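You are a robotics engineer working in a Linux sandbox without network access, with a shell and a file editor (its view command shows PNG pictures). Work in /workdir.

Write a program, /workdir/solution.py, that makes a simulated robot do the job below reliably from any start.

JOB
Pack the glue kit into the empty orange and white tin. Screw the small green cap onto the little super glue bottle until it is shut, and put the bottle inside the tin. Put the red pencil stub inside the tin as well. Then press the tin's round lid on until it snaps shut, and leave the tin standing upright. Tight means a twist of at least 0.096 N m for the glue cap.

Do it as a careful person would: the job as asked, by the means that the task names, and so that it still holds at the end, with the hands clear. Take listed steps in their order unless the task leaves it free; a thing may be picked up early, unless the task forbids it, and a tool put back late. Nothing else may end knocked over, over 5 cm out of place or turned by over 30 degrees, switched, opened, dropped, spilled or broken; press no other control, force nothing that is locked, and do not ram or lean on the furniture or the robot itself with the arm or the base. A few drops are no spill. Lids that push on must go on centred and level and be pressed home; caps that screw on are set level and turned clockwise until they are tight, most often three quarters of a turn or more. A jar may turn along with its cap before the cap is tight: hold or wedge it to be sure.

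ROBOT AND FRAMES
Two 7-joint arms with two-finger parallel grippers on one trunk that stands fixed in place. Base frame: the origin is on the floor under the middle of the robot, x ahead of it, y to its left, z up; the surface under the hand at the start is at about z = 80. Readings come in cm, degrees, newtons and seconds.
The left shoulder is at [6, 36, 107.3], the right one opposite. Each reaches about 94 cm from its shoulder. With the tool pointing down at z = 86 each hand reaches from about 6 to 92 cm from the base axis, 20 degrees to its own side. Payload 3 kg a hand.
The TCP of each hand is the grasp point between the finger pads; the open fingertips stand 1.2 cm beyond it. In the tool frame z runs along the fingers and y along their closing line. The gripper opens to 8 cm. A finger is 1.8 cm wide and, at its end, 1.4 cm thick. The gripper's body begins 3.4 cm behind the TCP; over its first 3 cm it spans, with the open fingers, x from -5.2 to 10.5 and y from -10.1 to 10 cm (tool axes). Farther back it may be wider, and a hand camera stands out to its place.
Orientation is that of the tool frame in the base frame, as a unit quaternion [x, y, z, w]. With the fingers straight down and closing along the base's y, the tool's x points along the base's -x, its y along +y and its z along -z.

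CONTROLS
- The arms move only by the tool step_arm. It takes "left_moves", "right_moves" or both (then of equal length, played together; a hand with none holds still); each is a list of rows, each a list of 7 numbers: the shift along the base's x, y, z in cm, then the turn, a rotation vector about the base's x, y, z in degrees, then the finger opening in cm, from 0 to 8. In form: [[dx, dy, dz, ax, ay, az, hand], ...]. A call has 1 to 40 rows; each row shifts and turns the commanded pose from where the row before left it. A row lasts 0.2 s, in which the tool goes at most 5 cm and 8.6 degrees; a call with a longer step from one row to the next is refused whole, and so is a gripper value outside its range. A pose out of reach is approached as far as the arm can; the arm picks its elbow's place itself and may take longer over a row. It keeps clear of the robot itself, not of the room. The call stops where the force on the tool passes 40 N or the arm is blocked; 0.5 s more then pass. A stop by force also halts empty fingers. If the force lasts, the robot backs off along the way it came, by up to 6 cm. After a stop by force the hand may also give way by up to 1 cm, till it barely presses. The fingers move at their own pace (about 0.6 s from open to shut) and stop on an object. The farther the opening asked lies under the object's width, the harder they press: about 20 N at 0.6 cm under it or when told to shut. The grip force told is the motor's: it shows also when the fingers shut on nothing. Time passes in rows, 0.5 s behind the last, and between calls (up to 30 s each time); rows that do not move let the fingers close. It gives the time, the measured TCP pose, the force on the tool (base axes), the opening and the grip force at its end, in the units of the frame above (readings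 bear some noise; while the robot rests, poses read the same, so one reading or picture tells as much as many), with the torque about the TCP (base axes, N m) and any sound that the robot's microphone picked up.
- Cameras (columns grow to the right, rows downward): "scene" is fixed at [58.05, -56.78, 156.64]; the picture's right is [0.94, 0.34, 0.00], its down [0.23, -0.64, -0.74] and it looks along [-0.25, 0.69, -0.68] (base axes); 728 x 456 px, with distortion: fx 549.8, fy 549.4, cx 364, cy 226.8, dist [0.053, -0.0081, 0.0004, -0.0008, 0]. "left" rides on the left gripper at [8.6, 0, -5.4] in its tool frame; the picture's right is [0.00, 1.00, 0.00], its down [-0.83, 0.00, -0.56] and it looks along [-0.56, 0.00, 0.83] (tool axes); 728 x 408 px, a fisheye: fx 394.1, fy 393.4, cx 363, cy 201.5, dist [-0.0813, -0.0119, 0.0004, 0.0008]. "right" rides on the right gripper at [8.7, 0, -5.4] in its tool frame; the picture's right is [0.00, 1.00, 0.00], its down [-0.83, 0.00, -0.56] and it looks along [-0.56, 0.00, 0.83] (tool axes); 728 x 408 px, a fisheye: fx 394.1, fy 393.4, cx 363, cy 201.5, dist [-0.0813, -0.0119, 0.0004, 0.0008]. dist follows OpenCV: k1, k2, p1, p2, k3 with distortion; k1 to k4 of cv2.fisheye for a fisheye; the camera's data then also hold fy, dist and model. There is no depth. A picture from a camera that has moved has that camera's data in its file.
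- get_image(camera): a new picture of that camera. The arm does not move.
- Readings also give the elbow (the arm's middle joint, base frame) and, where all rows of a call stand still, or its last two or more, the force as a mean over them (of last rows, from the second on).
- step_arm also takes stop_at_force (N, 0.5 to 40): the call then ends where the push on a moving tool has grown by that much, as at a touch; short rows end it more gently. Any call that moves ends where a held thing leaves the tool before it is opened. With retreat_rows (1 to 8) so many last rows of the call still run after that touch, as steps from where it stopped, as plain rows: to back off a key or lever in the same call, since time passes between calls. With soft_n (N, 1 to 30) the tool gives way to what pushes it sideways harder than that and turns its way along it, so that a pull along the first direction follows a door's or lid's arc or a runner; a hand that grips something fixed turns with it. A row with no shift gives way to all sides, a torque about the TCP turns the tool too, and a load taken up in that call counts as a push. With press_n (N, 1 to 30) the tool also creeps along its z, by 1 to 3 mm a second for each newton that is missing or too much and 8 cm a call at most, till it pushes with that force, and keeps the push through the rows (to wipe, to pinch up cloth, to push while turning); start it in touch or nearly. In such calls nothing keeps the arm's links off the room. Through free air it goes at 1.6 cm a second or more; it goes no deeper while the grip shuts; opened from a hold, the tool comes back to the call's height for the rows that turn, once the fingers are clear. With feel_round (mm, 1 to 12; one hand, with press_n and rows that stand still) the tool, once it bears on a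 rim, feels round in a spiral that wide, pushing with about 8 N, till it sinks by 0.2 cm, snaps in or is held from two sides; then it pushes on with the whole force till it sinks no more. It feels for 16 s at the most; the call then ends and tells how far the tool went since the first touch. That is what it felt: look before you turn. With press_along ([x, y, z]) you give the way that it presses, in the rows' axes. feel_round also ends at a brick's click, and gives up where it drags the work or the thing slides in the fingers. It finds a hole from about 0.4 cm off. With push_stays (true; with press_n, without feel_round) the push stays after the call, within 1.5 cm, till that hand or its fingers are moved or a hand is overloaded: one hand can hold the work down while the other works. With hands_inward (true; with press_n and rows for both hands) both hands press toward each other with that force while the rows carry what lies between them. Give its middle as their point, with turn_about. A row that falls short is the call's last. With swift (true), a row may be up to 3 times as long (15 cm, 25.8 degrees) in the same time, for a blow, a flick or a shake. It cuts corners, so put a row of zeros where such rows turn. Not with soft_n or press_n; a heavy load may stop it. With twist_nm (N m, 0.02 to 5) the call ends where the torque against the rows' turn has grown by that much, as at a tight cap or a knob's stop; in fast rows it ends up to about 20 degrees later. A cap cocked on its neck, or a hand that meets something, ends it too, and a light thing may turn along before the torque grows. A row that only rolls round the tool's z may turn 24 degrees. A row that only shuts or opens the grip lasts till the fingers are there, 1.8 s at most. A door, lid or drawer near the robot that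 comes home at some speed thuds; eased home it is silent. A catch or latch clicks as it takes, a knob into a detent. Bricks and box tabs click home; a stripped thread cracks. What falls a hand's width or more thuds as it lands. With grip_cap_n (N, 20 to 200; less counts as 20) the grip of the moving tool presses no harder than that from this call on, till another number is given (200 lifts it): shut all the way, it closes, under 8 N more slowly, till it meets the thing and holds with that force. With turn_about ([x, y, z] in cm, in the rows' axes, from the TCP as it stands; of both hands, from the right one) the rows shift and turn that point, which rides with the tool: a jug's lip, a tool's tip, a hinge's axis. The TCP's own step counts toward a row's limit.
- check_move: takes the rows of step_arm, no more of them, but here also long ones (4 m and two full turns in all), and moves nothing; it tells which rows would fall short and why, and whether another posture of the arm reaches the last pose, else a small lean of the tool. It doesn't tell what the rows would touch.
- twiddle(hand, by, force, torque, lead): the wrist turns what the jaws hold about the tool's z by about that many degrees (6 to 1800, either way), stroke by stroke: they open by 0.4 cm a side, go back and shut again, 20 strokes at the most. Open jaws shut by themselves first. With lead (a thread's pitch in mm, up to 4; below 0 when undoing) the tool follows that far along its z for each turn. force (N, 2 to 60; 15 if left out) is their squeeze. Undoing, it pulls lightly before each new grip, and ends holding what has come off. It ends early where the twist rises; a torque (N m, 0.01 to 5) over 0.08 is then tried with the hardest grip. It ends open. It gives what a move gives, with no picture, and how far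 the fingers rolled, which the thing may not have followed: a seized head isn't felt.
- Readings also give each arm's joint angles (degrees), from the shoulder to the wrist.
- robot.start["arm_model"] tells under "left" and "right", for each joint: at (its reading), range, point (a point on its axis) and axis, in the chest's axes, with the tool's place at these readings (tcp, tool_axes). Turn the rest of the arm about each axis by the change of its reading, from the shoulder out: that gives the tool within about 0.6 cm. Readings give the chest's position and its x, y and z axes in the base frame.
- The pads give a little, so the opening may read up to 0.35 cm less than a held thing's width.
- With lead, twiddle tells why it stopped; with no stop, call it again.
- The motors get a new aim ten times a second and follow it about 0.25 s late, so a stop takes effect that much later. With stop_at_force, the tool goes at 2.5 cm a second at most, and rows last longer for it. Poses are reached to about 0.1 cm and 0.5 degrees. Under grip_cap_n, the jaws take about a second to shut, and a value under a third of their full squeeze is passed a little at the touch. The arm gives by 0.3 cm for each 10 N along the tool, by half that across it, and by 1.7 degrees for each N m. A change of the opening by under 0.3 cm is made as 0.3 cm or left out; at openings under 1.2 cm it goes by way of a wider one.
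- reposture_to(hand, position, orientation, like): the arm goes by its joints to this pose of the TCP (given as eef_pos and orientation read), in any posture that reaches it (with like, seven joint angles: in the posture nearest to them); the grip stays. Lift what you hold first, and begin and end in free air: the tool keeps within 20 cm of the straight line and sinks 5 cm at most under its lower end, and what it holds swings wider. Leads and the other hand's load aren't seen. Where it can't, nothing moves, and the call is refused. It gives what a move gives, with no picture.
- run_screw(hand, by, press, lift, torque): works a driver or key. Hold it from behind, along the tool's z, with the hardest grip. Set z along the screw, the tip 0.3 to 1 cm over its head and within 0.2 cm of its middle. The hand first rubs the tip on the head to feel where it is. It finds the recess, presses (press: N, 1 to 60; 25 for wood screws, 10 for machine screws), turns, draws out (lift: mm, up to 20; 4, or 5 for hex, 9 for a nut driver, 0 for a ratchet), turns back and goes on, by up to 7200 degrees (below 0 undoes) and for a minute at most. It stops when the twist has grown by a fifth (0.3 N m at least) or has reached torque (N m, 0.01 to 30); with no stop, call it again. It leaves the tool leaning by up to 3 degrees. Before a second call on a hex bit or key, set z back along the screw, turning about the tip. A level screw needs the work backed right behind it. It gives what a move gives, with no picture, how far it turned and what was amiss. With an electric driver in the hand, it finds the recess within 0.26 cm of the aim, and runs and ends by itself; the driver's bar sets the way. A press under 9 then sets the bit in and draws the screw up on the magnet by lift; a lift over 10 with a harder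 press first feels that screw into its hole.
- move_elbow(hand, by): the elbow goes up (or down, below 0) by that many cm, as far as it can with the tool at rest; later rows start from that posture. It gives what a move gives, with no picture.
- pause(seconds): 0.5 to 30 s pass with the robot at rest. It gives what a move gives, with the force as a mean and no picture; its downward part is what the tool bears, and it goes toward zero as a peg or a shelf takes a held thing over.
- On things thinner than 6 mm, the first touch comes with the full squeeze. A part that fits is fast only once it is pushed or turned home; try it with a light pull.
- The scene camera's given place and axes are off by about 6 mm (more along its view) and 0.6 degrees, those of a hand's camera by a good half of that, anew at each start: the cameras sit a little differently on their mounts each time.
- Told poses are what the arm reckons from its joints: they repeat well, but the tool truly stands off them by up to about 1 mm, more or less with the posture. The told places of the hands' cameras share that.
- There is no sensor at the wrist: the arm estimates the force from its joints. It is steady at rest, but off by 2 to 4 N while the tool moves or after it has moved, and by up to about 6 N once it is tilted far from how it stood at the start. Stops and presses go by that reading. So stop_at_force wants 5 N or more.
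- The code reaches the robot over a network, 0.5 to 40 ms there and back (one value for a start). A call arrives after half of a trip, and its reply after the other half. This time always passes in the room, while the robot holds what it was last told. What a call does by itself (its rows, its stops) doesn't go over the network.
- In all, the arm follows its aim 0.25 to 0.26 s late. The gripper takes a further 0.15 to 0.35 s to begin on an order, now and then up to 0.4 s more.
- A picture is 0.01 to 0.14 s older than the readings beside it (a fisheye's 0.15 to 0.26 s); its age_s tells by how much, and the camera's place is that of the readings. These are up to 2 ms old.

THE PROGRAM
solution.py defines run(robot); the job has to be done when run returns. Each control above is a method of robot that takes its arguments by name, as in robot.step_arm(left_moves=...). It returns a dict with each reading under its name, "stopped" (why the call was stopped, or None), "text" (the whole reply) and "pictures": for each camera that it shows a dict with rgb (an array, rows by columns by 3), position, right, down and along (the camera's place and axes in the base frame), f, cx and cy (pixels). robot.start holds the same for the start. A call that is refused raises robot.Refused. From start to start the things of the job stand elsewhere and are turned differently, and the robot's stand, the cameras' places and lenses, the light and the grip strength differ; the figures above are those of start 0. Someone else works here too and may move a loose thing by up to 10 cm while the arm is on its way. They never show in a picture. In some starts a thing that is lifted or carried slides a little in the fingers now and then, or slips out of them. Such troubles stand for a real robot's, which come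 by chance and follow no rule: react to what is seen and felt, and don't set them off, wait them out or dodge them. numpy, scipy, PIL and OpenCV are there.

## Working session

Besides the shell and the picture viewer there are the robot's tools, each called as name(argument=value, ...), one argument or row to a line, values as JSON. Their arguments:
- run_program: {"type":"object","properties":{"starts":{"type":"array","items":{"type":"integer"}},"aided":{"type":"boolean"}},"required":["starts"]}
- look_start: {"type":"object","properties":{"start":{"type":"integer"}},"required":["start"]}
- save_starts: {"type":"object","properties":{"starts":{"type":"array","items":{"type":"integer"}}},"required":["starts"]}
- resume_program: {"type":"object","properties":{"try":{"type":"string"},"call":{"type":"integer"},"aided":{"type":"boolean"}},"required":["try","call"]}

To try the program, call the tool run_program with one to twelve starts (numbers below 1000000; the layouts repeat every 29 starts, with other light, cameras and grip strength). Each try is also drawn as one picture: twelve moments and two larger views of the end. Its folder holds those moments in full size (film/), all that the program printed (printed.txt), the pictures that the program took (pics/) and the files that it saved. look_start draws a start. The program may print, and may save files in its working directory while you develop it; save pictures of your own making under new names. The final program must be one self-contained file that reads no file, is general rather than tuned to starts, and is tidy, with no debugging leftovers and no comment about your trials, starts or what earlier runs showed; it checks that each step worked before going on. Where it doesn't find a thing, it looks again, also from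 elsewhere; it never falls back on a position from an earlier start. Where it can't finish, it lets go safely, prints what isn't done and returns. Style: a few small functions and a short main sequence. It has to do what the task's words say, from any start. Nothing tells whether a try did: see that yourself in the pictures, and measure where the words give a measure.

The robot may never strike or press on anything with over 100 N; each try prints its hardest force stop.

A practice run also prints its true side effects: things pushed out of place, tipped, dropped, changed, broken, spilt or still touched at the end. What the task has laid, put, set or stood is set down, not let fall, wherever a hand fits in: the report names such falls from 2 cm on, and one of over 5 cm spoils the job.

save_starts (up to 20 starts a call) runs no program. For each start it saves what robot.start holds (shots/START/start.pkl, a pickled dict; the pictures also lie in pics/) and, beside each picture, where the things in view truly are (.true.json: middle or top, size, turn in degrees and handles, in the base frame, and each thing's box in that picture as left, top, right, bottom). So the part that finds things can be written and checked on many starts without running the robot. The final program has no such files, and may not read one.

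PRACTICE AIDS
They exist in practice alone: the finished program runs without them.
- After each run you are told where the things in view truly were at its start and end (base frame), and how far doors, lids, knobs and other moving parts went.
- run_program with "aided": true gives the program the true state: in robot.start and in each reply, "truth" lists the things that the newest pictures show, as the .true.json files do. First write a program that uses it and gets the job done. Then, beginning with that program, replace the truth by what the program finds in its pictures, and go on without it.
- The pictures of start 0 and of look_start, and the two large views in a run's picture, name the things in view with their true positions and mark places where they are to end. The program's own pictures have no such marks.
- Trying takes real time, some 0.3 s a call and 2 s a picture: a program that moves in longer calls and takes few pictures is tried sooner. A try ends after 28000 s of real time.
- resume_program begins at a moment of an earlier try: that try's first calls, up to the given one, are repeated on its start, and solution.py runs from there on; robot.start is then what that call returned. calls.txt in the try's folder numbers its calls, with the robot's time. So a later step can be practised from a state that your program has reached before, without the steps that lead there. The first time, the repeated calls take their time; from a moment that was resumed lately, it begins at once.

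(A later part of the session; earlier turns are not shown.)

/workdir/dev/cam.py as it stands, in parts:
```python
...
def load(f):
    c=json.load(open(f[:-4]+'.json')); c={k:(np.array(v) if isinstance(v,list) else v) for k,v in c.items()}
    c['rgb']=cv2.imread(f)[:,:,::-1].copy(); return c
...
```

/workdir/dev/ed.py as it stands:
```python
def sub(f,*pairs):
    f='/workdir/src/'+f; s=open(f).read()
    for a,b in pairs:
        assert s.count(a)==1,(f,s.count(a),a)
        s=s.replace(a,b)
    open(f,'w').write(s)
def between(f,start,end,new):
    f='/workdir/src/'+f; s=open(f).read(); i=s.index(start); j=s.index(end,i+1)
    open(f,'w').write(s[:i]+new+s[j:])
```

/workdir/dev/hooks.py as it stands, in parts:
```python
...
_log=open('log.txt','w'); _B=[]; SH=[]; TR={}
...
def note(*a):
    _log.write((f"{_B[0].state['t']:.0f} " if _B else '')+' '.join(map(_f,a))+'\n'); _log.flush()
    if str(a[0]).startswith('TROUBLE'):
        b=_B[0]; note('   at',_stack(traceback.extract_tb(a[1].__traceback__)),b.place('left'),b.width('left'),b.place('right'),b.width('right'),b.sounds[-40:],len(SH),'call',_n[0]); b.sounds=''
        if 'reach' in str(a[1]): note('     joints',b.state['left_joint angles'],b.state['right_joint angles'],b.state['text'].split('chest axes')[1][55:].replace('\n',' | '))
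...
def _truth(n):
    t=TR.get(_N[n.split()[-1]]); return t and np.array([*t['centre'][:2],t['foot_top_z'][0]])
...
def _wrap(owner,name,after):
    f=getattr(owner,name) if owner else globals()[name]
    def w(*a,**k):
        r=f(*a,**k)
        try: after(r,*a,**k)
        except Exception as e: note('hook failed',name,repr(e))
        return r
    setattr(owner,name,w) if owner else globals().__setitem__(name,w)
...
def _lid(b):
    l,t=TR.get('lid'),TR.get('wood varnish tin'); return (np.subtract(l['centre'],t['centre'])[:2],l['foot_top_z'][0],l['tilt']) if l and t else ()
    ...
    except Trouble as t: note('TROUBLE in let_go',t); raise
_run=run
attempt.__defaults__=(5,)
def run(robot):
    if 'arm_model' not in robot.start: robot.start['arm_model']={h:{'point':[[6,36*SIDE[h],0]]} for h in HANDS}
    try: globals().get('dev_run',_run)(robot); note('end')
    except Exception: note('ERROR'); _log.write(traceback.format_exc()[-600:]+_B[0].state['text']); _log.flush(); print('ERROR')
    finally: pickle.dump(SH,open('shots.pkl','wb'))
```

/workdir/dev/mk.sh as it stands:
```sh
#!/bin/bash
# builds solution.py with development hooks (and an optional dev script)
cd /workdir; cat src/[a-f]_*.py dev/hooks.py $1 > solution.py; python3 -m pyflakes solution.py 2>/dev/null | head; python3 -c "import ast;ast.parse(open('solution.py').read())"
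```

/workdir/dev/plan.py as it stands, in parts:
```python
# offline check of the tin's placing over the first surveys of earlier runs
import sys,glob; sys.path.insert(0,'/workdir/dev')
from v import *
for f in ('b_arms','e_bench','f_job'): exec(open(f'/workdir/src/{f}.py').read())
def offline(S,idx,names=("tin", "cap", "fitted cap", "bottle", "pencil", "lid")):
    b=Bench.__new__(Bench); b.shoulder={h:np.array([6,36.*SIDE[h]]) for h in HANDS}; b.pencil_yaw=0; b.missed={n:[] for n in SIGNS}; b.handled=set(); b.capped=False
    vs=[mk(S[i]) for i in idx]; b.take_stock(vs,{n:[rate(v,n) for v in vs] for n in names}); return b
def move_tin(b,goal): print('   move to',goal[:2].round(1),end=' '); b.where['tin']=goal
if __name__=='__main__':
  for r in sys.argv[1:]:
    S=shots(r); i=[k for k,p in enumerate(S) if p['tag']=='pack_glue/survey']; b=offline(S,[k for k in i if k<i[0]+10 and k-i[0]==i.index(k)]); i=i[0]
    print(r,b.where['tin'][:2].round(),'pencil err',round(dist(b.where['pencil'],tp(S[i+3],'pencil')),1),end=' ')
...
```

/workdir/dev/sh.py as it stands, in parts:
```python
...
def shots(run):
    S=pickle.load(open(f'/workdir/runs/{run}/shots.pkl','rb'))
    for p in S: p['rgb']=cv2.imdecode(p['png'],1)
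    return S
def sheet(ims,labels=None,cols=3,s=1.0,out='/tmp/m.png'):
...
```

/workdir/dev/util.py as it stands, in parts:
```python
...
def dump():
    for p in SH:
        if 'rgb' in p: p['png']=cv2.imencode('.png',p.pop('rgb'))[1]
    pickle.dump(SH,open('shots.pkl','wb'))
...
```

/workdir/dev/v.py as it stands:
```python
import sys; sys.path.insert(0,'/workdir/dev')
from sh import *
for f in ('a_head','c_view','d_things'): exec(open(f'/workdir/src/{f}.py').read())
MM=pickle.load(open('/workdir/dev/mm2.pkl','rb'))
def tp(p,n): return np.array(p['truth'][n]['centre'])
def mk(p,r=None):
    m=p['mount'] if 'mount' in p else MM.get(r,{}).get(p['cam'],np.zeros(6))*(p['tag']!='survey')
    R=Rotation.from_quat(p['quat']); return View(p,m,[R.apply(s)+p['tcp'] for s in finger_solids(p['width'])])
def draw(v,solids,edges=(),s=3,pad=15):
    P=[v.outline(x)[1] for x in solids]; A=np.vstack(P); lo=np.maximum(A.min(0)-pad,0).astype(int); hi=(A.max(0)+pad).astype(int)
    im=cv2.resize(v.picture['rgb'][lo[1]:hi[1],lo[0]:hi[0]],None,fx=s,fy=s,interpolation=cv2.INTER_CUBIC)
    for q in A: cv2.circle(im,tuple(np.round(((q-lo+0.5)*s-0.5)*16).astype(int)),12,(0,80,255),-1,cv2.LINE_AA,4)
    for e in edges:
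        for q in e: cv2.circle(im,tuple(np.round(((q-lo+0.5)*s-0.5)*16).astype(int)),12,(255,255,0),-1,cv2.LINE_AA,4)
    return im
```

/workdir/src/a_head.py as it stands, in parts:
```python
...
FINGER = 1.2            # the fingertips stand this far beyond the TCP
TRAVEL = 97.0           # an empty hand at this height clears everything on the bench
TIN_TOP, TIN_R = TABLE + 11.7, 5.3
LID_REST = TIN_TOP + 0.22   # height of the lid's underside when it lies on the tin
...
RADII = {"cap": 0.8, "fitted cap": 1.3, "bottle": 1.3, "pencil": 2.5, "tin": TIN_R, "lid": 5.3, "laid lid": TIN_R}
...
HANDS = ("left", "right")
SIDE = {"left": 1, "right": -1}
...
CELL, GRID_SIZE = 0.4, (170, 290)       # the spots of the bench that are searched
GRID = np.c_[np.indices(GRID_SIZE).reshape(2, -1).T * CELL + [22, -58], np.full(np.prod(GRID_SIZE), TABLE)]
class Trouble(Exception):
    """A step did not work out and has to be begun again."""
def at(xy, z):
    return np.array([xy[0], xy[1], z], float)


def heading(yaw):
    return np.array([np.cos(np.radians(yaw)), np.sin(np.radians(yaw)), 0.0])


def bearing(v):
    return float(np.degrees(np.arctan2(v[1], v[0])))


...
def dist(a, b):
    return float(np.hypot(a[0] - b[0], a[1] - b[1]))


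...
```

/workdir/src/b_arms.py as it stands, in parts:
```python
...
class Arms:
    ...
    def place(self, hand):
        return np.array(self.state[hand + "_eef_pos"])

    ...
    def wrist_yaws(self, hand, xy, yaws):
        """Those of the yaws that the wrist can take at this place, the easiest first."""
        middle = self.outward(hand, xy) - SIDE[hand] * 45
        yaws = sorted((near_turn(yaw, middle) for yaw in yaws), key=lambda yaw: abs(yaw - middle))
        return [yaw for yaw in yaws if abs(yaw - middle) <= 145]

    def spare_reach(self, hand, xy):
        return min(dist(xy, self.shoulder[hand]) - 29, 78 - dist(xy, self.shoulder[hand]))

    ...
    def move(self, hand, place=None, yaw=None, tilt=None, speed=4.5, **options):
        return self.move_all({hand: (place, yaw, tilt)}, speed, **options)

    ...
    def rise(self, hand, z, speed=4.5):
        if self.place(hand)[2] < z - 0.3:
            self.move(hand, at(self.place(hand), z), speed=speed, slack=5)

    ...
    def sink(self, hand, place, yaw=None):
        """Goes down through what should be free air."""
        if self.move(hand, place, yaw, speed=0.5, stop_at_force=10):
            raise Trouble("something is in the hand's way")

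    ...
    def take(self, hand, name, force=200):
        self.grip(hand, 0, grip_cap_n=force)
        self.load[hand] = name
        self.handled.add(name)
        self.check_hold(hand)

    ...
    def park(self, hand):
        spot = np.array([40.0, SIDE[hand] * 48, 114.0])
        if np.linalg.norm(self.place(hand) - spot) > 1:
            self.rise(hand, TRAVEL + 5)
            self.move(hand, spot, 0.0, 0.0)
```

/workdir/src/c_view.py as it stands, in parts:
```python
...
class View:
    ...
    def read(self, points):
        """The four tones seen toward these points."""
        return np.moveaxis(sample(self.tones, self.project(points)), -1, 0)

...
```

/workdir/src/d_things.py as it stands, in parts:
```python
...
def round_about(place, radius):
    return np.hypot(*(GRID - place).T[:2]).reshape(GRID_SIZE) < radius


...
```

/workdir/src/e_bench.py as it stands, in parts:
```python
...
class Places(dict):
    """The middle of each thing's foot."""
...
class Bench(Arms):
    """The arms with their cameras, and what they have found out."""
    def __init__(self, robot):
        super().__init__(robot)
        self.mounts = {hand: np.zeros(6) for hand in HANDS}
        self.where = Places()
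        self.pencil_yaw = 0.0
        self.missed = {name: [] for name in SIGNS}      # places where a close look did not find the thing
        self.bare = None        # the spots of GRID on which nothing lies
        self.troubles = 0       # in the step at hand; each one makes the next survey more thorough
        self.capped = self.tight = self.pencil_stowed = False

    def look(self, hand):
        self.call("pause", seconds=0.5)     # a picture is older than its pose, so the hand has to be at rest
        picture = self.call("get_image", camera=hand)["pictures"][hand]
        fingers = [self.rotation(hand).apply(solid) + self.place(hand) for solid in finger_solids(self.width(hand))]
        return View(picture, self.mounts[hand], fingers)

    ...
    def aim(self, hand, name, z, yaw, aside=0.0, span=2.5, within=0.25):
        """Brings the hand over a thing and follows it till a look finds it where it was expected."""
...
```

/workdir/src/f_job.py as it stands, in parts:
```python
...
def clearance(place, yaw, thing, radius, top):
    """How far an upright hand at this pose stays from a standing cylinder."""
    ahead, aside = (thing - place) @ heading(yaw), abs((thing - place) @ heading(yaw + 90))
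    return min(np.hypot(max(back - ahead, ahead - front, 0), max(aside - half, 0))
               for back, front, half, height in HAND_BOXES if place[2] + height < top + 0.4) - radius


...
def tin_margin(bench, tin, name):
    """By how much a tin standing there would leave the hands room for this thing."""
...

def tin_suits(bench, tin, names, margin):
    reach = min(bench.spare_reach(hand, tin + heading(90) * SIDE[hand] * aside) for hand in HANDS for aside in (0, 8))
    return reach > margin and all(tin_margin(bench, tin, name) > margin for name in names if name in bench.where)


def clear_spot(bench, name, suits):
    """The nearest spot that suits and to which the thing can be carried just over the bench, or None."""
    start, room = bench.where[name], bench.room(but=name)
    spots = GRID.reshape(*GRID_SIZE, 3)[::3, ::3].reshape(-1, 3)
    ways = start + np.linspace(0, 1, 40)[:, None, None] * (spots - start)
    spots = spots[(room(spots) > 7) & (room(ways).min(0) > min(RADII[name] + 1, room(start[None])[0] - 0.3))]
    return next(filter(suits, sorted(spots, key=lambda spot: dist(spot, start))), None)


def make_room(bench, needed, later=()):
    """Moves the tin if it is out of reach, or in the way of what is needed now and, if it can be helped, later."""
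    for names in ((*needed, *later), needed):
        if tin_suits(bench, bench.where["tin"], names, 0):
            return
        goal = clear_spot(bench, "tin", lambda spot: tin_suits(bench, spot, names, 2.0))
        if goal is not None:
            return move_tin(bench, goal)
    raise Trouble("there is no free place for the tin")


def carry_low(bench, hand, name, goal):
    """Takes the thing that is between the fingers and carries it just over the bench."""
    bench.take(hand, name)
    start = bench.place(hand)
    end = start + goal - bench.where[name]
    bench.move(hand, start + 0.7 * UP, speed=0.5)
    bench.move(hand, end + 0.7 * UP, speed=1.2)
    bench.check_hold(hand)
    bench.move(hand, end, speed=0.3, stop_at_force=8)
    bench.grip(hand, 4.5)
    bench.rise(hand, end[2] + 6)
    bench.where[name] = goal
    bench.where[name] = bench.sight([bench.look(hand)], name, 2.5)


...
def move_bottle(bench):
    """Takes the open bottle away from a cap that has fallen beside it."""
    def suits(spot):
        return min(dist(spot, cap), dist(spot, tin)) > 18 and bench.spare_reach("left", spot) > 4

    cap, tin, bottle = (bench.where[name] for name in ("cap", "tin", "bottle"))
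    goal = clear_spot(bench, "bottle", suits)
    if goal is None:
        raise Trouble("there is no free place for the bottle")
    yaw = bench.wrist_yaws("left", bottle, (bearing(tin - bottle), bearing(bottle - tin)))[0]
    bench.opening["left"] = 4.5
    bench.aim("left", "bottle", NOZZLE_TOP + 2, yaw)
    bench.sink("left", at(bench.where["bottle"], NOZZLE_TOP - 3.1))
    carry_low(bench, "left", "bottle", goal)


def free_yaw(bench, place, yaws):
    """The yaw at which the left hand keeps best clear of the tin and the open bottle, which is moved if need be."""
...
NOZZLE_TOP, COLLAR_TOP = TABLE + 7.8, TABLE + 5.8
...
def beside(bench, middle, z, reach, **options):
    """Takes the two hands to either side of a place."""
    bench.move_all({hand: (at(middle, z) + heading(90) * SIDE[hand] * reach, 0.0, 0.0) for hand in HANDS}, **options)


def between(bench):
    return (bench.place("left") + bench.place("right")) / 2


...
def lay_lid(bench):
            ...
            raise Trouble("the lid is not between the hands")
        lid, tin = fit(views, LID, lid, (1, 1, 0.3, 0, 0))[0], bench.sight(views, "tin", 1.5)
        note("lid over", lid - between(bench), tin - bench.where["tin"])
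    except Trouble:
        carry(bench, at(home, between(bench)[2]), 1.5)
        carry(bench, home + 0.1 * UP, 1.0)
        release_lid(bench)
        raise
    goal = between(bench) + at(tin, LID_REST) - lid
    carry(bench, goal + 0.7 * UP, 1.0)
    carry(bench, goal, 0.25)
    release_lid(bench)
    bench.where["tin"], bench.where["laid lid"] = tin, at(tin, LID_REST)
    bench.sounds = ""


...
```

```bash
cd /workdir; cat runs/045_start16/log.txt | grep -v -E "joint|elbow|chest|orient" | cut -c1-220
```

```text
t: 502.4
left_eef_pos: [48.53, 32.99, 93.16]
left_force: [-1.6, 11.0, 1.9]
left_ft_torque: [-0.23, -0.08, -0.01]
left_grip_width: 7.84
left_grip_force: 0.1
right_eef_pos: [48.68, 11.94, 93.18]
right_force: [-0.8, -8.4, 0.8]
right_ft_torque: [-0.01, 0.03, 0.19]
right_grip_width: 7.84
right_grip_force: 0.1
503 start [0.1, 0.0] 91.90 0 [48.5, 22.5, 92.0] [48.4, 22.5, 85.8]  [48.53, 32.99, 93.16] [48.68, 11.94, 93.17] [-1.6, 11.1, 2.0] [-0.9, -8.4, 0.8]
506 up [0.1, 0.0] 92.40 0 [48.5, 22.5, 92.6] [48.4, 22.5, 85.8]  [48.54, 33.02, 93.71] [48.67, 11.96, 93.72] [-2.8, 9.8, 0.1] [0.2, -8.3, -1.6]
508 down [0.0, 0.0] 92.00 0 [48.4, 22.5, 92.2] [48.4, 22.5, 85.8]  [48.54, 32.97, 93.36] [48.65, 11.94, 93.38] [0.1, 8.6, -0.7] [0.4, -9.0, -0.9]
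510 down [0.0, -0.1] 91.90 0 [48.4, 22.4, 92.1] [48.4, 22.5, 85.8]  [48.47, 32.93, 93.27] [48.62, 11.88, 93.27] [-0.5, 8.2, 1.9] [0.5, -8.4, -1.2]
511 down [0.0, 0.0] 91.90 0 [48.4, 22.5, 92.1] [48.4, 22.5, 85.8]  [48.5, 32.93, 93.23] [48.63, 11.93, 93.2] [-0.2, 8.6, 2.2] [0.1, -8.3, -1.3]
513 down [0.0, 0.0] 91.90 0 [48.4, 22.5, 92.0] [48.4, 22.5, 85.8]  [48.48, 32.99, 93.13] [48.64, 11.89, 93.18] [0.0, 10.6, 4.1] [0.3, -8.5, 0.6]
515 down [0.0, 0.0] 91.90 0 [48.4, 22.5, 92.0] [48.4, 22.5, 85.8]  [48.47, 33.0, 93.13] [48.68, 11.93, 93.18] [-0.2, 11.0, 4.1] [0.2, -9.6, 0.8]
517 down [0.1, -0.1] 91.80 0 [48.5, 22.4, 92.0] [48.4, 22.5, 85.8]  [48.53, 32.91, 93.09] [48.69, 11.98, 93.14] [-0.2, 8.9, 7.5] [0.0, -8.5, 2.6]
521 released [0.0, 0.0] 91.90 0 [48.4, 22.5, 92.1] [48.4, 22.5, 85.8]  [48.56, 36.45, 100.03] [48.5, 8.43, 99.96] [-0.3, 2.0, 0.8] [0.5, -1.3, 0.4]
533 STOP _run_module_as_main>_run_code>dev_run>move>move_all>play stopped in row 17 (left hand): the force on the tool changed by as much as was asked; the  [-2.2, 1.0, 3.0] [0.8, -0.2, -1.7] call 32
533 HEARD heard: snap _run_module_as_main>_run_code>dev_run>move>move_all>play call 32
535 pressed [0.0, 0.0] 91.80 0 [48.4, 22.4, 91.9] [48.4, 22.4, 85.8] heard: snap [48.36, 22.43, 98.97] [40.04, -47.93, 114.07] [-1.1, 2.5, -1.3] [1.1, 0.1, -1.4]
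535 end
```

```bash
cd /workdir && cat > dev/snap4.py <<'E'

def show(bench,tag,hand='left'):
    bench.look(hand); note(tag,*_lid(bench),TR['lid']['centre'],TR['wood varnish tin']['centre'],bench.sounds,bench.place('left'),bench.state['left_force'])
def dev_run(robot):
    bench=Bench(robot); _log.write(robot.start['text']+'\n'); bench.opening['left']=0
    show(bench,'start')
    c=_truth('lid'); bench.rise('left',TRAVEL+2); show(bench,'up')
    for k in range(2):
        bench.move('left',at(c,TIN_TOP+FINGER+0.9),0.0,0.0,speed=2)
        bench.move('left',at(c,TIN_TOP+FINGER-1.5),speed=0.06,slack=5,stop_at_force=34)
        _log.write(bench.state['text']+'\n')
        bench.rise('left',TRAVEL+2); show(bench,'pressed')
E
dev/mk.sh dev/snap4.py
```

```text
(no output)
```

resume_program(
  try="041_start16",
  call=375,
  aided=true,
)

```text
start 16: the program ran to its end; ended at 548 s after 15 calls; force stops 0; side effects: none; picture: runs/046_start16/film.png
truly, at the start (base frame, cm): super glue bottle middle [72.2, 34.9, 83.9], turned -65.0 degrees; wood varnish tin middle [46.8, 19.1, 85.8], turned -57.0 degrees; pencil stub middle [40.7, 4.9, 80.4], turned -51.0 degrees; glue cap middle [52.0, 30.0, 81.4], turned -90.0 degrees; sanding block middle [62.5, -7.0, 81.5], turned -82.0 degrees; pine spacer block middle [76.5, 45.0, 80.9], turned -10.0 degrees
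truly, at the end (base frame, cm): wood varnish tin middle [48.5, 22.4, 85.8], turned -59.0 degrees; lid middle [48.5, 22.4, 92.1], turned -90.0 degrees; sanding block middle [62.5, -7.0, 81.5], turned -82.0 degrees; bar clamp screw handle middle [76.4, 2.1, 81.3], turned to 0.0 degrees (shut -432.0, open 4032.0); pine spacer block middle [76.5, 45.0, 80.9], turned -10.0 degrees; maple test piece middle [64.0, -53.5, 80.9], turned -86.0 degrees
truly, parts that move: bar clamp screw handle turns from -432 (shut) to 4032 (open) degrees: 0 at the start, 0 to 0 on the way, 0 at the end; bar clamp clutch lever turns from 0 (shut) to 14 (open) degrees: -0 at the start, -0 to -0 on the way, -0 at the end; bar clamp pad slides from -3 (shut) to 28 (open) mm: 0 at the start, 0 to 0 on the way, 0 at the end; bar clamp jaw slides from 30 (shut) to 325 (open) mm: 122.5 at the start, 122.5 to 122.5 on the way, 122.5 at the end; caliper slider slides from 0 (shut) to 150 (open) mm: 0 at the start, 0 to 0 on the way, 0 at the end
```

```bash
cd /workdir; cat runs/046_start16/log.txt | grep -v -E "joint|elbow|chest|^right" | cut -c1-260
```

```text
t: 528.0
left_eef_pos: [48.35, 22.35, 93.44]
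left_orientation: [0.003, 1.0, -0.001, 0.001]
left_force: [-3.2, -0.4, 4.3]
left_ft_torque: [-0.04, -0.34, -0.06]
left_grip_width: 0.0
left_grip_force: 22.3
stopped in row 26 (left hand): the force on the tool changed by as much as was asked; the commanded pose now lies on the row's line, as far along as the tool got
529 start [-0.1, 0.0] 91.90 0 [48.4, 22.5, 92.1] [48.5, 22.5, 85.9]  [48.28, 22.35, 93.45] [-0.6, 0.7, 4.7]
531 up [0.0, 0.0] 91.90 0 [48.4, 22.5, 92.1] [48.4, 22.5, 85.8]  [48.17, 22.46, 98.9] [-0.5, 1.8, -0.5]
538 STOP _run_module_as_main>_run_code>dev_run>move>move_all>play stopped in row 25 (left hand): the force on the tool changed by as much as was asked; the  [-2.0, 1.1, 8.0] [-0.6, 0.5, 0.5] call 7
t: 537.8
left_eef_pos: [48.61, 22.39, 93.44]
left_orientation: [0.002, 1.0, -0.001, 0.0]
left_force: [-2.0, 1.1, 8.0]
left_ft_torque: [-0.24, -0.05, -0.02]
left_grip_width: 0.0
left_grip_force: 22.5
stopped in row 25 (left hand): the force on the tool changed by as much as was asked; the commanded pose now lies on the row's line, as far along as the tool got
540 pressed [0.0, 0.0] 91.90 0 [48.5, 22.4, 92.1] [48.5, 22.4, 85.8]  [48.5, 22.53, 98.94] [-1.0, 0.1, 0.5]
546 STOP _run_module_as_main>_run_code>dev_run>move>move_all>play stopped in row 25 (left hand): the force on the tool changed by as much as was asked; the  [-2.9, -1.7, 4.6] [-0.1, -0.9, 0.2] call 12
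t: 546.5
left_eef_pos: [48.48, 22.38, 93.44]
left_orientation: [-0.003, 1.0, -0.001, 0.001]
left_force: [-2.9, -1.7, 4.6]
left_ft_torque: [0.05, -0.38, -0.04]
left_grip_width: 0.0
left_grip_force: 22.9
stopped in row 25 (left hand): the force on the tool changed by as much as was asked; the commanded pose now lies on the row's line, as far along as the tool got
548 pressed [0.0, 0.0] 91.90 0 [48.5, 22.4, 92.1] [48.5, 22.4, 85.8]  [48.35, 22.46, 98.93] [-1.4, 1.0, -0.4]
548 end
```

```bash
cd /workdir && cat > dev/snap5.py <<'E'

def show(bench,tag,hand='left'):
    bench.look(hand); note(tag,*_lid(bench),TR['lid']['centre'],TR['wood varnish tin']['centre'],bench.sounds,bench.place('left'),bench.state['left_force'])
def dev_run(robot):
    bench=Bench(robot); _log.write(robot.start['text']+'\n')
    show(bench,'start')
    if bench.place('right')[2]<95: beside(bench, between(bench), TRAVEL + 3, 14)
    bench.park('right'); bench.opening['left']=0
    c=_truth('lid'); bench.move('left',at(c,TRAVEL+2),0.0,0.0); show(bench,'up')
    bench.move('left',at(c,TIN_TOP+FINGER+0.9),0.0,0.0,speed=2)
    bench.move('left',at(c,TIN_TOP+FINGER-1.5),speed=0.06,slack=5,stop_at_force=34)
    bench.rise('left',TRAVEL+2); show(bench,'pressed')
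E
dev/mk.sh dev/snap5.py
```

```text
(no output)
```

resume_program(
  try="041_start16",
  call=362,
  aided=true,
)

```text
start 16: the program ran to its end; ended at 523 s after 13 calls; force stops 0; side effects: none; picture: runs/047_start16/film.png
truly, at the start (base frame, cm): super glue bottle middle [72.2, 34.9, 83.9], turned -65.0 degrees; wood varnish tin middle [46.8, 19.1, 85.8], turned -57.0 degrees; pencil stub middle [40.7, 4.9, 80.4], turned -51.0 degrees; glue cap middle [52.0, 30.0, 81.4], turned -90.0 degrees; sanding block middle [62.5, -7.0, 81.5], turned -82.0 degrees; pine spacer block middle [76.5, 45.0, 80.9], turned -10.0 degrees
truly, at the end (base frame, cm): wood varnish tin middle [48.4, 22.5, 85.8], turned -59.0 degrees; lid middle [48.4, 22.4, 92.1], turned -90.0 degrees; sanding block middle [62.5, -7.0, 81.5], turned -82.0 degrees; bar clamp screw handle middle [76.4, 2.1, 81.3], turned to 0.0 degrees (shut -432.0, open 4032.0); pine spacer block middle [76.5, 45.0, 80.9], turned -10.0 degrees; maple test piece middle [64.0, -53.5, 80.9], turned -86.0 degrees
truly, parts that move: bar clamp screw handle turns from -432 (shut) to 4032 (open) degrees: 0 at the start, 0 to 0 on the way, 0 at the end; bar clamp clutch lever turns from 0 (shut) to 14 (open) degrees: -0 at the start, -0 to -0 on the way, -0 at the end; bar clamp pad slides from -3 (shut) to 28 (open) mm: 0 at the start, 0 to 0 on the way, 0 at the end; bar clamp jaw slides from 30 (shut) to 325 (open) mm: 122.5 at the start, 122.5 to 122.5 on the way, 122.5 at the end; caliper slider slides from 0 (shut) to 150 (open) mm: 0 at the start, 0 to 0 on the way, 0 at the end
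```

```bash
cd /workdir; cat runs/047_start16/log.txt | grep -v -E "joint|elbow|chest|orient|torque" | cut -c1-200
```

```text
t: 504.1
left_eef_pos: [48.52, 34.69, 93.03]
left_force: [-0.8, 0.4, 2.4]
left_grip_width: 8.01
left_grip_force: 0.1
right_eef_pos: [48.52, 10.24, 93.09]
right_force: [-0.2, 1.1, 0.3]
right_grip_width: 8.01
right_grip_force: 0.1
heard: snap
505 start [0.0, 0.0] 91.90 0 [48.4, 22.5, 92.1] [48.4, 22.5, 85.8]  [48.52, 34.69, 93.03] [-0.8, 0.3, 2.4]
514 up [0.0, 0.0] 91.90 0 [48.4, 22.5, 92.1] [48.4, 22.5, 85.8]  [48.38, 22.47, 99.02] [-0.2, 1.0, 0.1]
521 STOP _run_module_as_main>_run_code>dev_run>move>move_all>play stopped in row 26 (left hand): the force on the tool changed by as much as was asked; the  [0.2, 1.0, 5.5] [-1.1, -1.8, -1.3] call 10
523 pressed [0.0, -0.1] 91.90 0 [48.4, 22.4, 92.1] [48.4, 22.5, 85.8]  [48.41, 22.53, 98.93] [-0.8, 0.3, 0.4]
523 end
```

```bash
cd /workdir && python3 - <<'E'
import sys; sys.path.insert(0,'dev')
from ed import *
sub('f_job.py',
('''    bench.sounds = ""
''',''),
('''    goal = between(bench) + at(tin, LID_REST) - lid
''','''    goal = between(bench) + at(tin, LID_REST + 0.25) - lid
'''),
('''def tin_suits(bench, tin, names, margin):
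    reach = min(bench.spare_reach(hand, tin + heading(90) * SIDE[hand] * aside) for hand in HANDS for aside in (0, 8))
    return reach > margin and all(tin_margin(bench, tin, name) > margin for name in names if name in bench.where)


def clear_spot(bench, name, suits):
    """The nearest spot that suits and to which the thing can be carried just over the bench, or None."""
''','''def tin_suits(bench, tin, names, margin):
    reach = min(bench.spare_reach(hand, tin + heading(90) * SIDE[hand] * aside) for hand in HANDS for aside in (0, 8))
    return reach > margin and all(tin_margin(bench, tin, name) > margin for name in names if name in bench.where)


def clear_spot(bench, name, near, suits):
    """Of the spots that suit and to which the thing can be carried just over the bench, the nearest; or None."""
'''),
('''key=lambda spot: dist(spot, start))), None)''','''key=lambda spot: dist(spot, near))), None)'''),
('''    for names in ((*needed, *later), needed):
        if tin_suits(bench, bench.where["tin"], names, 0):
            return
        goal = clear_spot(bench, "tin", lambda spot: tin_suits(bench, spot, names, 2.0))
''','''    def suits(spot, margin=2.0):
        return dist(spot, home) < leash - margin and tin_suits(bench, spot, names, margin)

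    home = bench.homes.get("tin", bench.where["tin"])
    for names, leash in (((*needed, *later), 20), (needed, 20), (needed, np.inf)):
        if suits(bench.where["tin"], 0):
            return
        goal = clear_spot(bench, "tin", home, suits)
'''),
('''    bench.take(hand, name)
    start = bench.place(hand)
''','''    bench.take(hand, name)
    bench.homes.setdefault(name, bench.where[name])
    start = bench.place(hand)
'''),
('clear_spot(bench, "bottle", suits)','clear_spot(bench, "bottle", bottle, suits)'))
sub('e_bench.py',
('''        self.pencil_yaw = 0.0
''','''        self.homes = {}         # where things stood before they were moved out of the way
        self.pencil_yaw = 0.0
'''))
s=open('dev/plan.py').read().replace("b.pencil_yaw=0;","b.pencil_yaw=0; b.homes={};")
open('dev/plan.py','w').write(s)
E
cat runs/041_start26/pics/003_left.json | head -c 700; ls runs/041_start26/pics | grep png | head -24 | tr '\n' ' '; head -45 runs/041_start26/calls.txt | tr '\n' ';'
```

```text
{"position": [46.9, 18.98, 129.15], "right": [0.0021, 1.0, 0.0013], "down": [0.9774, -0.0022, 0.2113], "along": [0.2113, 0.0008, -0.9774], "f": 394.1, "cx": 363.0, "cy": 201.5, "fy": 393.4, "dist": [-0.0813, -0.0119, 0.0004, 0.0008], "model": "fisheye", "age_s": 0.175}000_left.png 000_right.png 000_scene.png 003_left.png 005_right.png 009_left.png 011_right.png 015_left.png 017_right.png 022_right.png 026_right.png 030_right.png 035_left.png 037_right.png 041_left.png 043_right.png 047_left.png 049_right.png 056_left.png 061_left.png 072_left.png 076_left.png 079_left.png 083_left.png 1 2.3 s step_arm;2 3.3 s pause;3 3.3 s get_image;4 4.3 s pause;5 4.3 s get_image;6 10.5 s step_arm;7 11.5 s pause;8 11.5 s get_image;9 12.6 s pause;10 12.6 s get_image;11 18.3 s step_arm;12 19.3 s pause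;13 19.3 s get_image;14 20.4 s pause;15 20.4 s get_image;16 25.6 s step_arm;17 27.3 s step_arm;18 28.3 s pause;19 28.3 s get_image;20 31.3 s step_arm;21 32.3 s pause;22 32.3 s get_image;23 35.4 s step_arm;24 36.4 s pause;25 36.4 s get_image;26 38.1 s step_arm;27 43.2 s step_arm;28 44.2 s pause;29 44.2 s get_image;30 45.2 s pause;31 45.3 s get_image;32 51.5 s step_arm;33 52.5 s pause;34 52.5 s get_image;35 53.5 s pause;36 53.5 s get_image;37 59.1 s step_arm;38 60.1 s pause;39 60.1 s get_image;40 61.2 s pause;41 61.2 s get_image;42 68.2 s step_arm;43 71.8 s step_arm;44 72.5 s step_arm;45 73.6 s pause;
```

```bash
cd /workdir && cat > dev/stages.py <<'E'
# offline: the tin's moves through the three stages, for each layout
import sys,glob,os,json,re; sys.path.insert(0,'/workdir/dev')
import plan
from plan import *
from PIL import Image
def picviews(run):
    out=[]
    for f in sorted(glob.glob(f'/workdir/runs/{run}/pics/*.png'))[3:]:
        p=json.load(open(f[:-3]+'json')); p={k:np.array(v) if isinstance(v,list) else v for k,v in p.items()}
        p['rgb']=np.array(Image.open(f).convert('RGB')); A=np.array([p['right'],p['down'],p['along']]); T=np.array([[0,1,0],[-0.83,0,-0.56],[-0.56,0,0.83]])
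        R=Rotation.from_matrix(A.T@T); p.update(quat=R.as_quat(),tcp=p['position']-R.apply([8.6,0,-5.4]),width=8.0,mount=np.zeros(6),tag='survey' if p['position'][2]>115 else 'x')
        out.append(p)
        if len(out)>26: break
    return out
def bench_of(run):
    if os.path.exists(f'/workdir/runs/{run}/shots.pkl'):
        S=shots(run); i=[k for k,p in enumerate(S) if p['tag']=='pack_glue/survey']
    else:
        S=picviews(run); first=[k for k,p in enumerate(S) if p['tag']=='x'][0]; i=[k for k,p in enumerate(S) if k>first and p['tag']=='survey']
    return offline(S,[k for k in i if k<i[0]+10 and k-i[0]==i.index(k)])
def job(run):
    f=f'/workdir/dev/cache/{run}.pkl'
    if not os.path.exists(f): pickle.dump({**bench_of(run).__dict__},open(f,'wb'))
    b=Bench.__new__(Bench); b.__dict__.update(pickle.load(open(f,'rb'))); b.where=Places(b.where); home=b.where['tin']; log=[]
    def move_tin(b,goal):
        b.homes.setdefault('tin',b.where['tin']); b.bare=b.bare|round_about(b.where['tin'],7.5); b.where['tin']=goal; log.append(f'{stage}->{goal[:2].round().astype(int).tolist()} d{dist(goal,home):.0f}')
    plan.move_tin=move_tin
    for stage,needed,later in (('glue',("cap","fitted cap","bottle"),("pencil","lid")),('pencil',("pencil",),("lid",)),('lid',("lid",),())):
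        try: make_room(b,needed,later)
        except Trouble as e: log.append(f'{stage} {e}')
        for n in needed:
            if n in b.where: b.bare=b.bare|round_about(b.where.pop(n),4)
    return f'{run} {int(run.split("start")[1])%29} {home[:2].round().astype(int).tolist()} '+'; '.join(log)
if __name__=='__main__':
    os.makedirs('/workdir/dev/cache',exist_ok=True)
    runs={}
    for pat in ('035','037','039','040','041'):
        for d in glob.glob(f'runs/{pat}_start*'): runs[int(d.split('start')[1])%29]=d[5:]
    from multiprocessing import Pool
    with Pool(2) as P:
        for r in P.map(job,[runs[k] for k in sorted(runs)]): print(r)
E
time OMP_NUM_THREADS=1 python3 dev/stages.py
```

```text
040_start116 0 [38, -2] lid->[39, 10] d12
040_start117 1 [56, 13] 
037_start89 2 [54, 8] glue->[57, 4] d5
040_start148 3 [75, 17] glue->[68, 8] d11
037_start91 4 [52, 0] 
037_start34 5 [59, 1] 
040_start35 6 [38, 2] 
040_start65 7 [38, -14] glue->[39, 1] d14
039_start95 8 [62, 5] glue->[56, -4] d11; pencil->[62, 6] d1
039_start96 9 [51, 2] glue->[47, 8] d7
040_start68 10 [49, 6] glue->[57, 6] d8
040_start69 11 [53, 14] glue->[58, 12] d5
040_start128 12 [49, -3] glue->[58, 0] d10
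040_start71 13 [40, -2] glue->[46, 13] d16
040_start72 14 [42, 4] glue->[59, 8] d18
041_start15 15 [48, 18] glue->[41, 19] d7
041_start16 16 [47, 18] glue->[40, 20] d7
041_start17 17 [46, 12] 
041_start18 18 [48, 1] glue->[48, 8] d7
041_start19 19 [37, 11] 
041_start20 20 [54, 3] glue->[46, 7] d9
041_start21 21 [37, -5] 
041_start22 22 [56, 15] glue->[65, 7] d12
041_start23 23 [49, -6] glue->[45, 6] d12
041_start24 24 [44, 14] 
041_start25 25 [49, 14] glue->[41, 19] d9
041_start26 26 [37, -11] glue->[40, 28] d39; pencil->[39, 1] d12
real	2m22.071s
user	3m41.466s
sys	0m37.265s
```

```bash
cd /workdir && cat > /tmp/t.py <<'E'
import sys; sys.path.insert(0,'/workdir/dev')
from plan import *
b=Bench.__new__(Bench); b.__dict__.update(pickle.load(open('dev/cache/041_start26.pkl','rb'))); b.where=Places(b.where); print(b.where)
room=b.room(but='tin'); start=b.where['tin']
spots=GRID.reshape(*GRID_SIZE,3)[::3,::3].reshape(-1,3); ways = start + np.linspace(0, 1, 40)[:, None, None] * (spots - start)
A=room(spots)>7; B=room(ways).min(0)>min(6.3,room(start[None])[0]-0.3); C=np.array([tin_suits(b,s,("cap","bottle"),2) for s in spots]); print(room(start[None]))
im=cv2.resize(np.dstack([b.bare*90]*3).astype(np.uint8),None,fx=3,fy=3,interpolation=0)
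for s,a,bb,c in zip(spots,A,B,C):
    q=np.int32((s-GRID[0])[1::-1]/CELL*3)
    if a or c: cv2.circle(im,tuple(q),2,(255*int(a),255*int(bb and a),255*int(c)),-1)
for n,p in b.where.items(): cv2.putText(im,n,tuple(np.int32((p-GRID[0])[1::-1]/CELL*3)),0,0.5,(0,255,255),1)
sheet([im],None,1)
E
python3 /tmp/t.py
```

```text
{'tin': array([ 36.8, -10.8,  80. ]), 'cap': array([52., 20., 80.]), 'bottle': array([46.8, -3.2, 80. ]), 'pencil': array([ 54.82179104, -34.64368159,  80.        ]), 'lid': array([ 47.6, -28.4,  80. ])}
[5.2000003]
```

View /tmp/m.png

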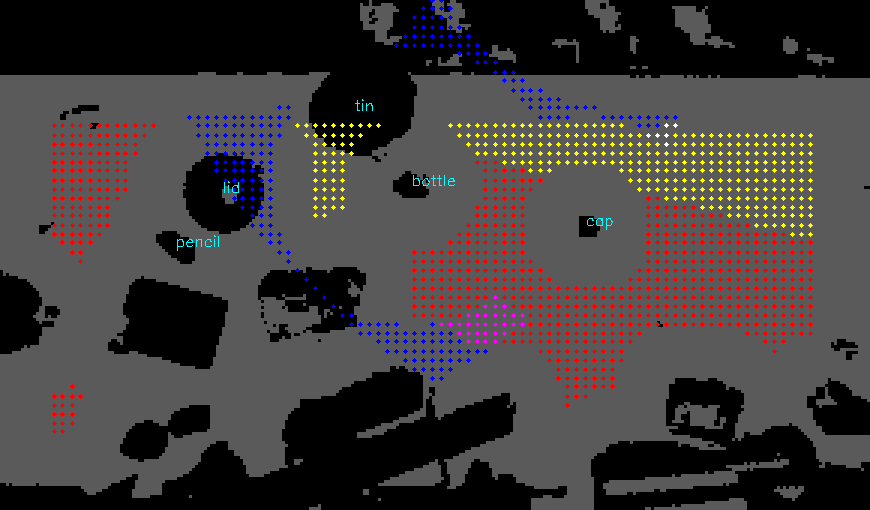

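```bash
cd /workdir && cat > dev/monte.py <<'E'
import sys,glob,os,time; sys.path.insert(0,'/workdir/dev')
import plan
from plan import *
def one(f,seed):
    rng=np.random.default_rng(seed)
    b=Bench.__new__(Bench); b.__dict__.update(pickle.load(open(f,'rb'))); b.where=Places(b.where); log=[]
    who=rng.choice(['tin','tin','bottle','pencil']) if seed else None
    if who:
        room=b.room(but=who)
        for _ in range(200):
            p=b.where[who]+heading(rng.uniform(0,360))*rng.uniform(3,10)
            if room(p[None])[0]>RADII[who]+0.3: break
        else: return None
        b.bare=(b.bare|(round_about(b.where[who],7.5 if who=='tin' else 4)&(GRID[:,0].reshape(GRID_SIZE)>b.where[who][0]-5.5)))&~round_about(p,RADII[who]+1); b.where[who]=p
    home=b.where['tin']; W={k:v[:2].round().astype(int).tolist() for k,v in b.where.items()}
    def move_tin(b,goal):
        b.homes.setdefault('tin',b.where['tin']); b.bare=b.bare|round_about(b.where['tin'],7.5); b.where['tin']=goal; log.append(f'{stage}->{goal[:2].round().astype(int).tolist()} d{dist(goal,home):.0f}')
    def carry_low(b,hand,name,goal):
        b.bare=b.bare|round_about(b.where[name],4); b.where[name]=goal; log.append(f'BOTTLE->{goal[:2].round().astype(int).tolist()}')
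    plan.move_tin=move_tin; plan.carry_low=carry_low; b.aim=b.sink=b.park=lambda *a,**k:None; b.opening={}; fail=False
    for stage,needed,later in (('glue',("cap","fitted cap","bottle"),("pencil","lid")),('pencil',("pencil",),("lid",)),('lid',("lid",),())):
        try: make_room(b,needed,later)
        except Trouble as e: log.append(f'{stage} FAIL'); fail=True
        for n in needed:
            if n in b.where: b.bare=b.bare|round_about(b.where.pop(n),4)
    return f[-15:-4],who,fail,dist(b.where['tin'],home),log,W
def job(f): return [r for r in (one(f,s) for s in range(int(sys.argv[1]))) if r]
if __name__=='__main__':
    from multiprocessing import Pool
    with Pool(2) as P: R=sum(P.map(job,sorted(glob.glob('dev/cache/*.pkl'))),[])
    print(len(R),'fail',sum(r[2] for r in R),'end>20',sum(r[3]>20 for r in R),'far on the way',sum(any(int(l.split(' d')[1])>20 for l in r[4] if ' d' in l) for r in R),'moves',np.bincount([len(r[4]) for r in R]))
    for r in R:
        if r[2] or r[3]>20 or any('BOTTLE' in l for l in r[4]): print(r[0],r[1],'; '.join(r[4]),{k:v for k,v in r[5].items() if k!='lid'})
E
time OMP_NUM_THREADS=1 timeout 570 python3 dev/monte.py 20
```

```text
540 fail 7 end>20 0 far on the way 10 moves [152 343  45]
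039_start95 bottle glue FAIL {'tin': [62, 5], 'cap': [56, 24], 'bottle': [51, 7], 'pencil': [41, -16]}
041_start24 bottle glue FAIL {'tin': [44, 14], 'cap': [57, 30], 'bottle': [59, 13], 'pencil': [48, -7]}
041_start26 tin glue FAIL; pencil->[40, 1] d13 {'tin': [41, -12], 'cap': [52, 20], 'bottle': [47, -3], 'pencil': [55, -35]}
041_start26 tin glue FAIL; pencil->[39, 1] d9 {'tin': [39, -8], 'cap': [52, 20], 'bottle': [47, -3], 'pencil': [55, -35]}
041_start26 tin glue FAIL; pencil->[40, 1] d11 {'tin': [41, -10], 'cap': [52, 20], 'bottle': [47, -3], 'pencil': [55, -35]}
041_start26 tin glue FAIL; pencil->[40, 1] d17 {'tin': [42, -17], 'cap': [52, 20], 'bottle': [47, -3], 'pencil': [55, -35]}
041_start26 bottle glue FAIL; pencil->[39, 1] d12 {'tin': [37, -11], 'cap': [52, 20], 'bottle': [43, -2], 'pencil': [55, -35]}
real	0m18.592s
user	0m29.924s
sys	0m3.589s
```

```bash
cd /workdir && python3 - <<'E'
import sys; sys.path.insert(0,'dev')
from ed import *
between('f_job.py','def make_room(','def carry_low(','''def make_room(bench, needed, later=()):
    """Moves the tin, not far if it can be helped, when it is out of reach or in the way of what is needed."""
    def suits(spot, margin):
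        return dist(spot, home) < leash - margin and tin_suits(bench, spot, names, margin)

    tin = bench.where["tin"]
    home = bench.homes.get("tin", tin)
    for names, leash, spare in (((*needed, *later), 20, 2), (needed, 20, 2), (needed, 20, 0.6), (needed, 60, 0.6)):
        if suits(tin, 0):
            return
        goal = clear_spot(bench, "tin", home, lambda spot: suits(spot, spare))
        if goal is not None:
            return move_tin(bench, goal)
    if "bottle" not in bench.where or tin_margin(bench, tin, "bottle") > 0:
        raise Trouble("there is no free place for the tin")
    move_bottle(bench)
    make_room(bench, needed, later)


''')
between('f_job.py','def move_bottle(','def free_yaw(','''def move_bottle(bench):
    """Takes the open bottle away from the tin, or from a cap that has fallen beside it."""
    def gap(spot, yaw):
        return min(3, clearance(at(spot, NOZZLE_TOP - 3.1), yaw, tin, TIN_R, TIN_TOP))

    def suits(spot):
        return (dist(spot, tin) > 18 and dist(spot, cap) > (18 if "cap" in bench.handled else 9)
                and bench.spare_reach("left", spot) > 4
                and all(gap(place, yaw) > 0.5 for place in np.linspace(bottle, spot, 10)))

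    cap, tin, bottle = (bench.where[name] for name in ("cap", "tin", "bottle"))
    yaw = max(bench.wrist_yaws("left", bottle, range(0, 360, 10)), key=lambda yaw: gap(bottle, yaw))
    goal = clear_spot(bench, "bottle", bottle, suits)
    if goal is None:
        raise Trouble("there is no free place for the bottle")
    bench.park("right")
    bench.opening["left"] = 4.5
    bench.aim("left", "bottle", NOZZLE_TOP + 2, yaw)
    bench.sink("left", at(bench.where["bottle"], NOZZLE_TOP - 3.1))
    carry_low(bench, "left", "bottle", goal)


''')
E
sed -n '/^def make_room/,/^def carry_low/p' src/f_job.py | tail -8; time OMP_NUM_THREADS=1 timeout 570 python3 dev/monte.py 60; python3 dev/stages.py | grep -E " (26|8|0) "
```

```text
            return move_tin(bench, goal)
    if "bottle" not in bench.where or tin_margin(bench, tin, "bottle") > 0:
        raise Trouble("there is no free place for the tin")
    move_bottle(bench)
    make_room(bench, needed, later)


def carry_low(bench, hand, name, goal):
1620 fail 1 end>20 0 far on the way 1 moves [ 444 1031  145]
039_start95 bottle glue FAIL {'tin': [62, 5], 'cap': [56, 24], 'bottle': [55, 8], 'pencil': [41, -16]}
040_start116 0 [38, -2] lid->[39, 10] d12
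039_start95 8 [62, 5] glue->[56, -4] d11; pencil->[62, 6] d1
041_start26 26 [37, -11] glue->[39, -18] d8; pencil->[39, 1] d12
real	0m41.266s
user	1m8.252s
sys	0m9.346s
```

```bash
cd /workdir && python3 - <<'E'
import sys; sys.path.insert(0,'dev')
from ed import *
between('f_job.py','def make_room(','def carry_low(','''def make_room(bench, needed, later=()):
    """Moves the tin, not far if it can be helped, when it is out of reach or in the way of what is needed."""
    def suits(spot, margin):
        return dist(spot, home) < leash - margin and tin_suits(bench, spot, names, margin)

    home = bench.homes.get("tin", bench.where["tin"])
    for names, leash, spare in (((*needed, *later), 20, 2), (needed, 20, 2), (needed, 20, 0.6), (needed, 60, 0.6)):
        if suits(bench.where["tin"], 0):
            return
        goal = clear_spot(bench, "tin", home, lambda spot: suits(spot, spare))
        if goal is not None:
            return move_tin(bench, goal)
    raise Trouble("there is no free place for the tin")


''')
between('f_job.py','def move_bottle(','def free_yaw(','''def move_bottle(bench):
    """Takes the open bottle away from a cap that has fallen beside it."""
    def suits(spot):
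        return min(dist(spot, cap), dist(spot, tin)) > 18 and bench.spare_reach("left", spot) > 4

    cap, tin, bottle = (bench.where[name] for name in ("cap", "tin", "bottle"))
    goal = clear_spot(bench, "bottle", bottle, suits)
    if goal is None:
        raise Trouble("there is no free place for the bottle")
    yaw = bench.wrist_yaws("left", bottle, (bearing(tin - bottle), bearing(bottle - tin)))[0]
    bench.opening["left"] = 4.5
    bench.aim("left", "bottle", NOZZLE_TOP + 2, yaw)
    bench.sink("left", at(bench.where["bottle"], NOZZLE_TOP - 3.1))
    carry_low(bench, "left", "bottle", goal)


''')
s=open('dev/hooks.py').read()
s=s.replace("_run=run\n","_wrap(None,'release_lid',lambda r,b:note('released'))\n_wrap(None,'carry',lambda r,b,g,s:note('  touch carry',between(b),g[2],b.state['left_force'],b.state['right_force']) if s<0.5 else None)\n_run=run\n")
open('dev/hooks.py','w').write(s)
E
dev/mk.sh
```

```text
(no output)
```

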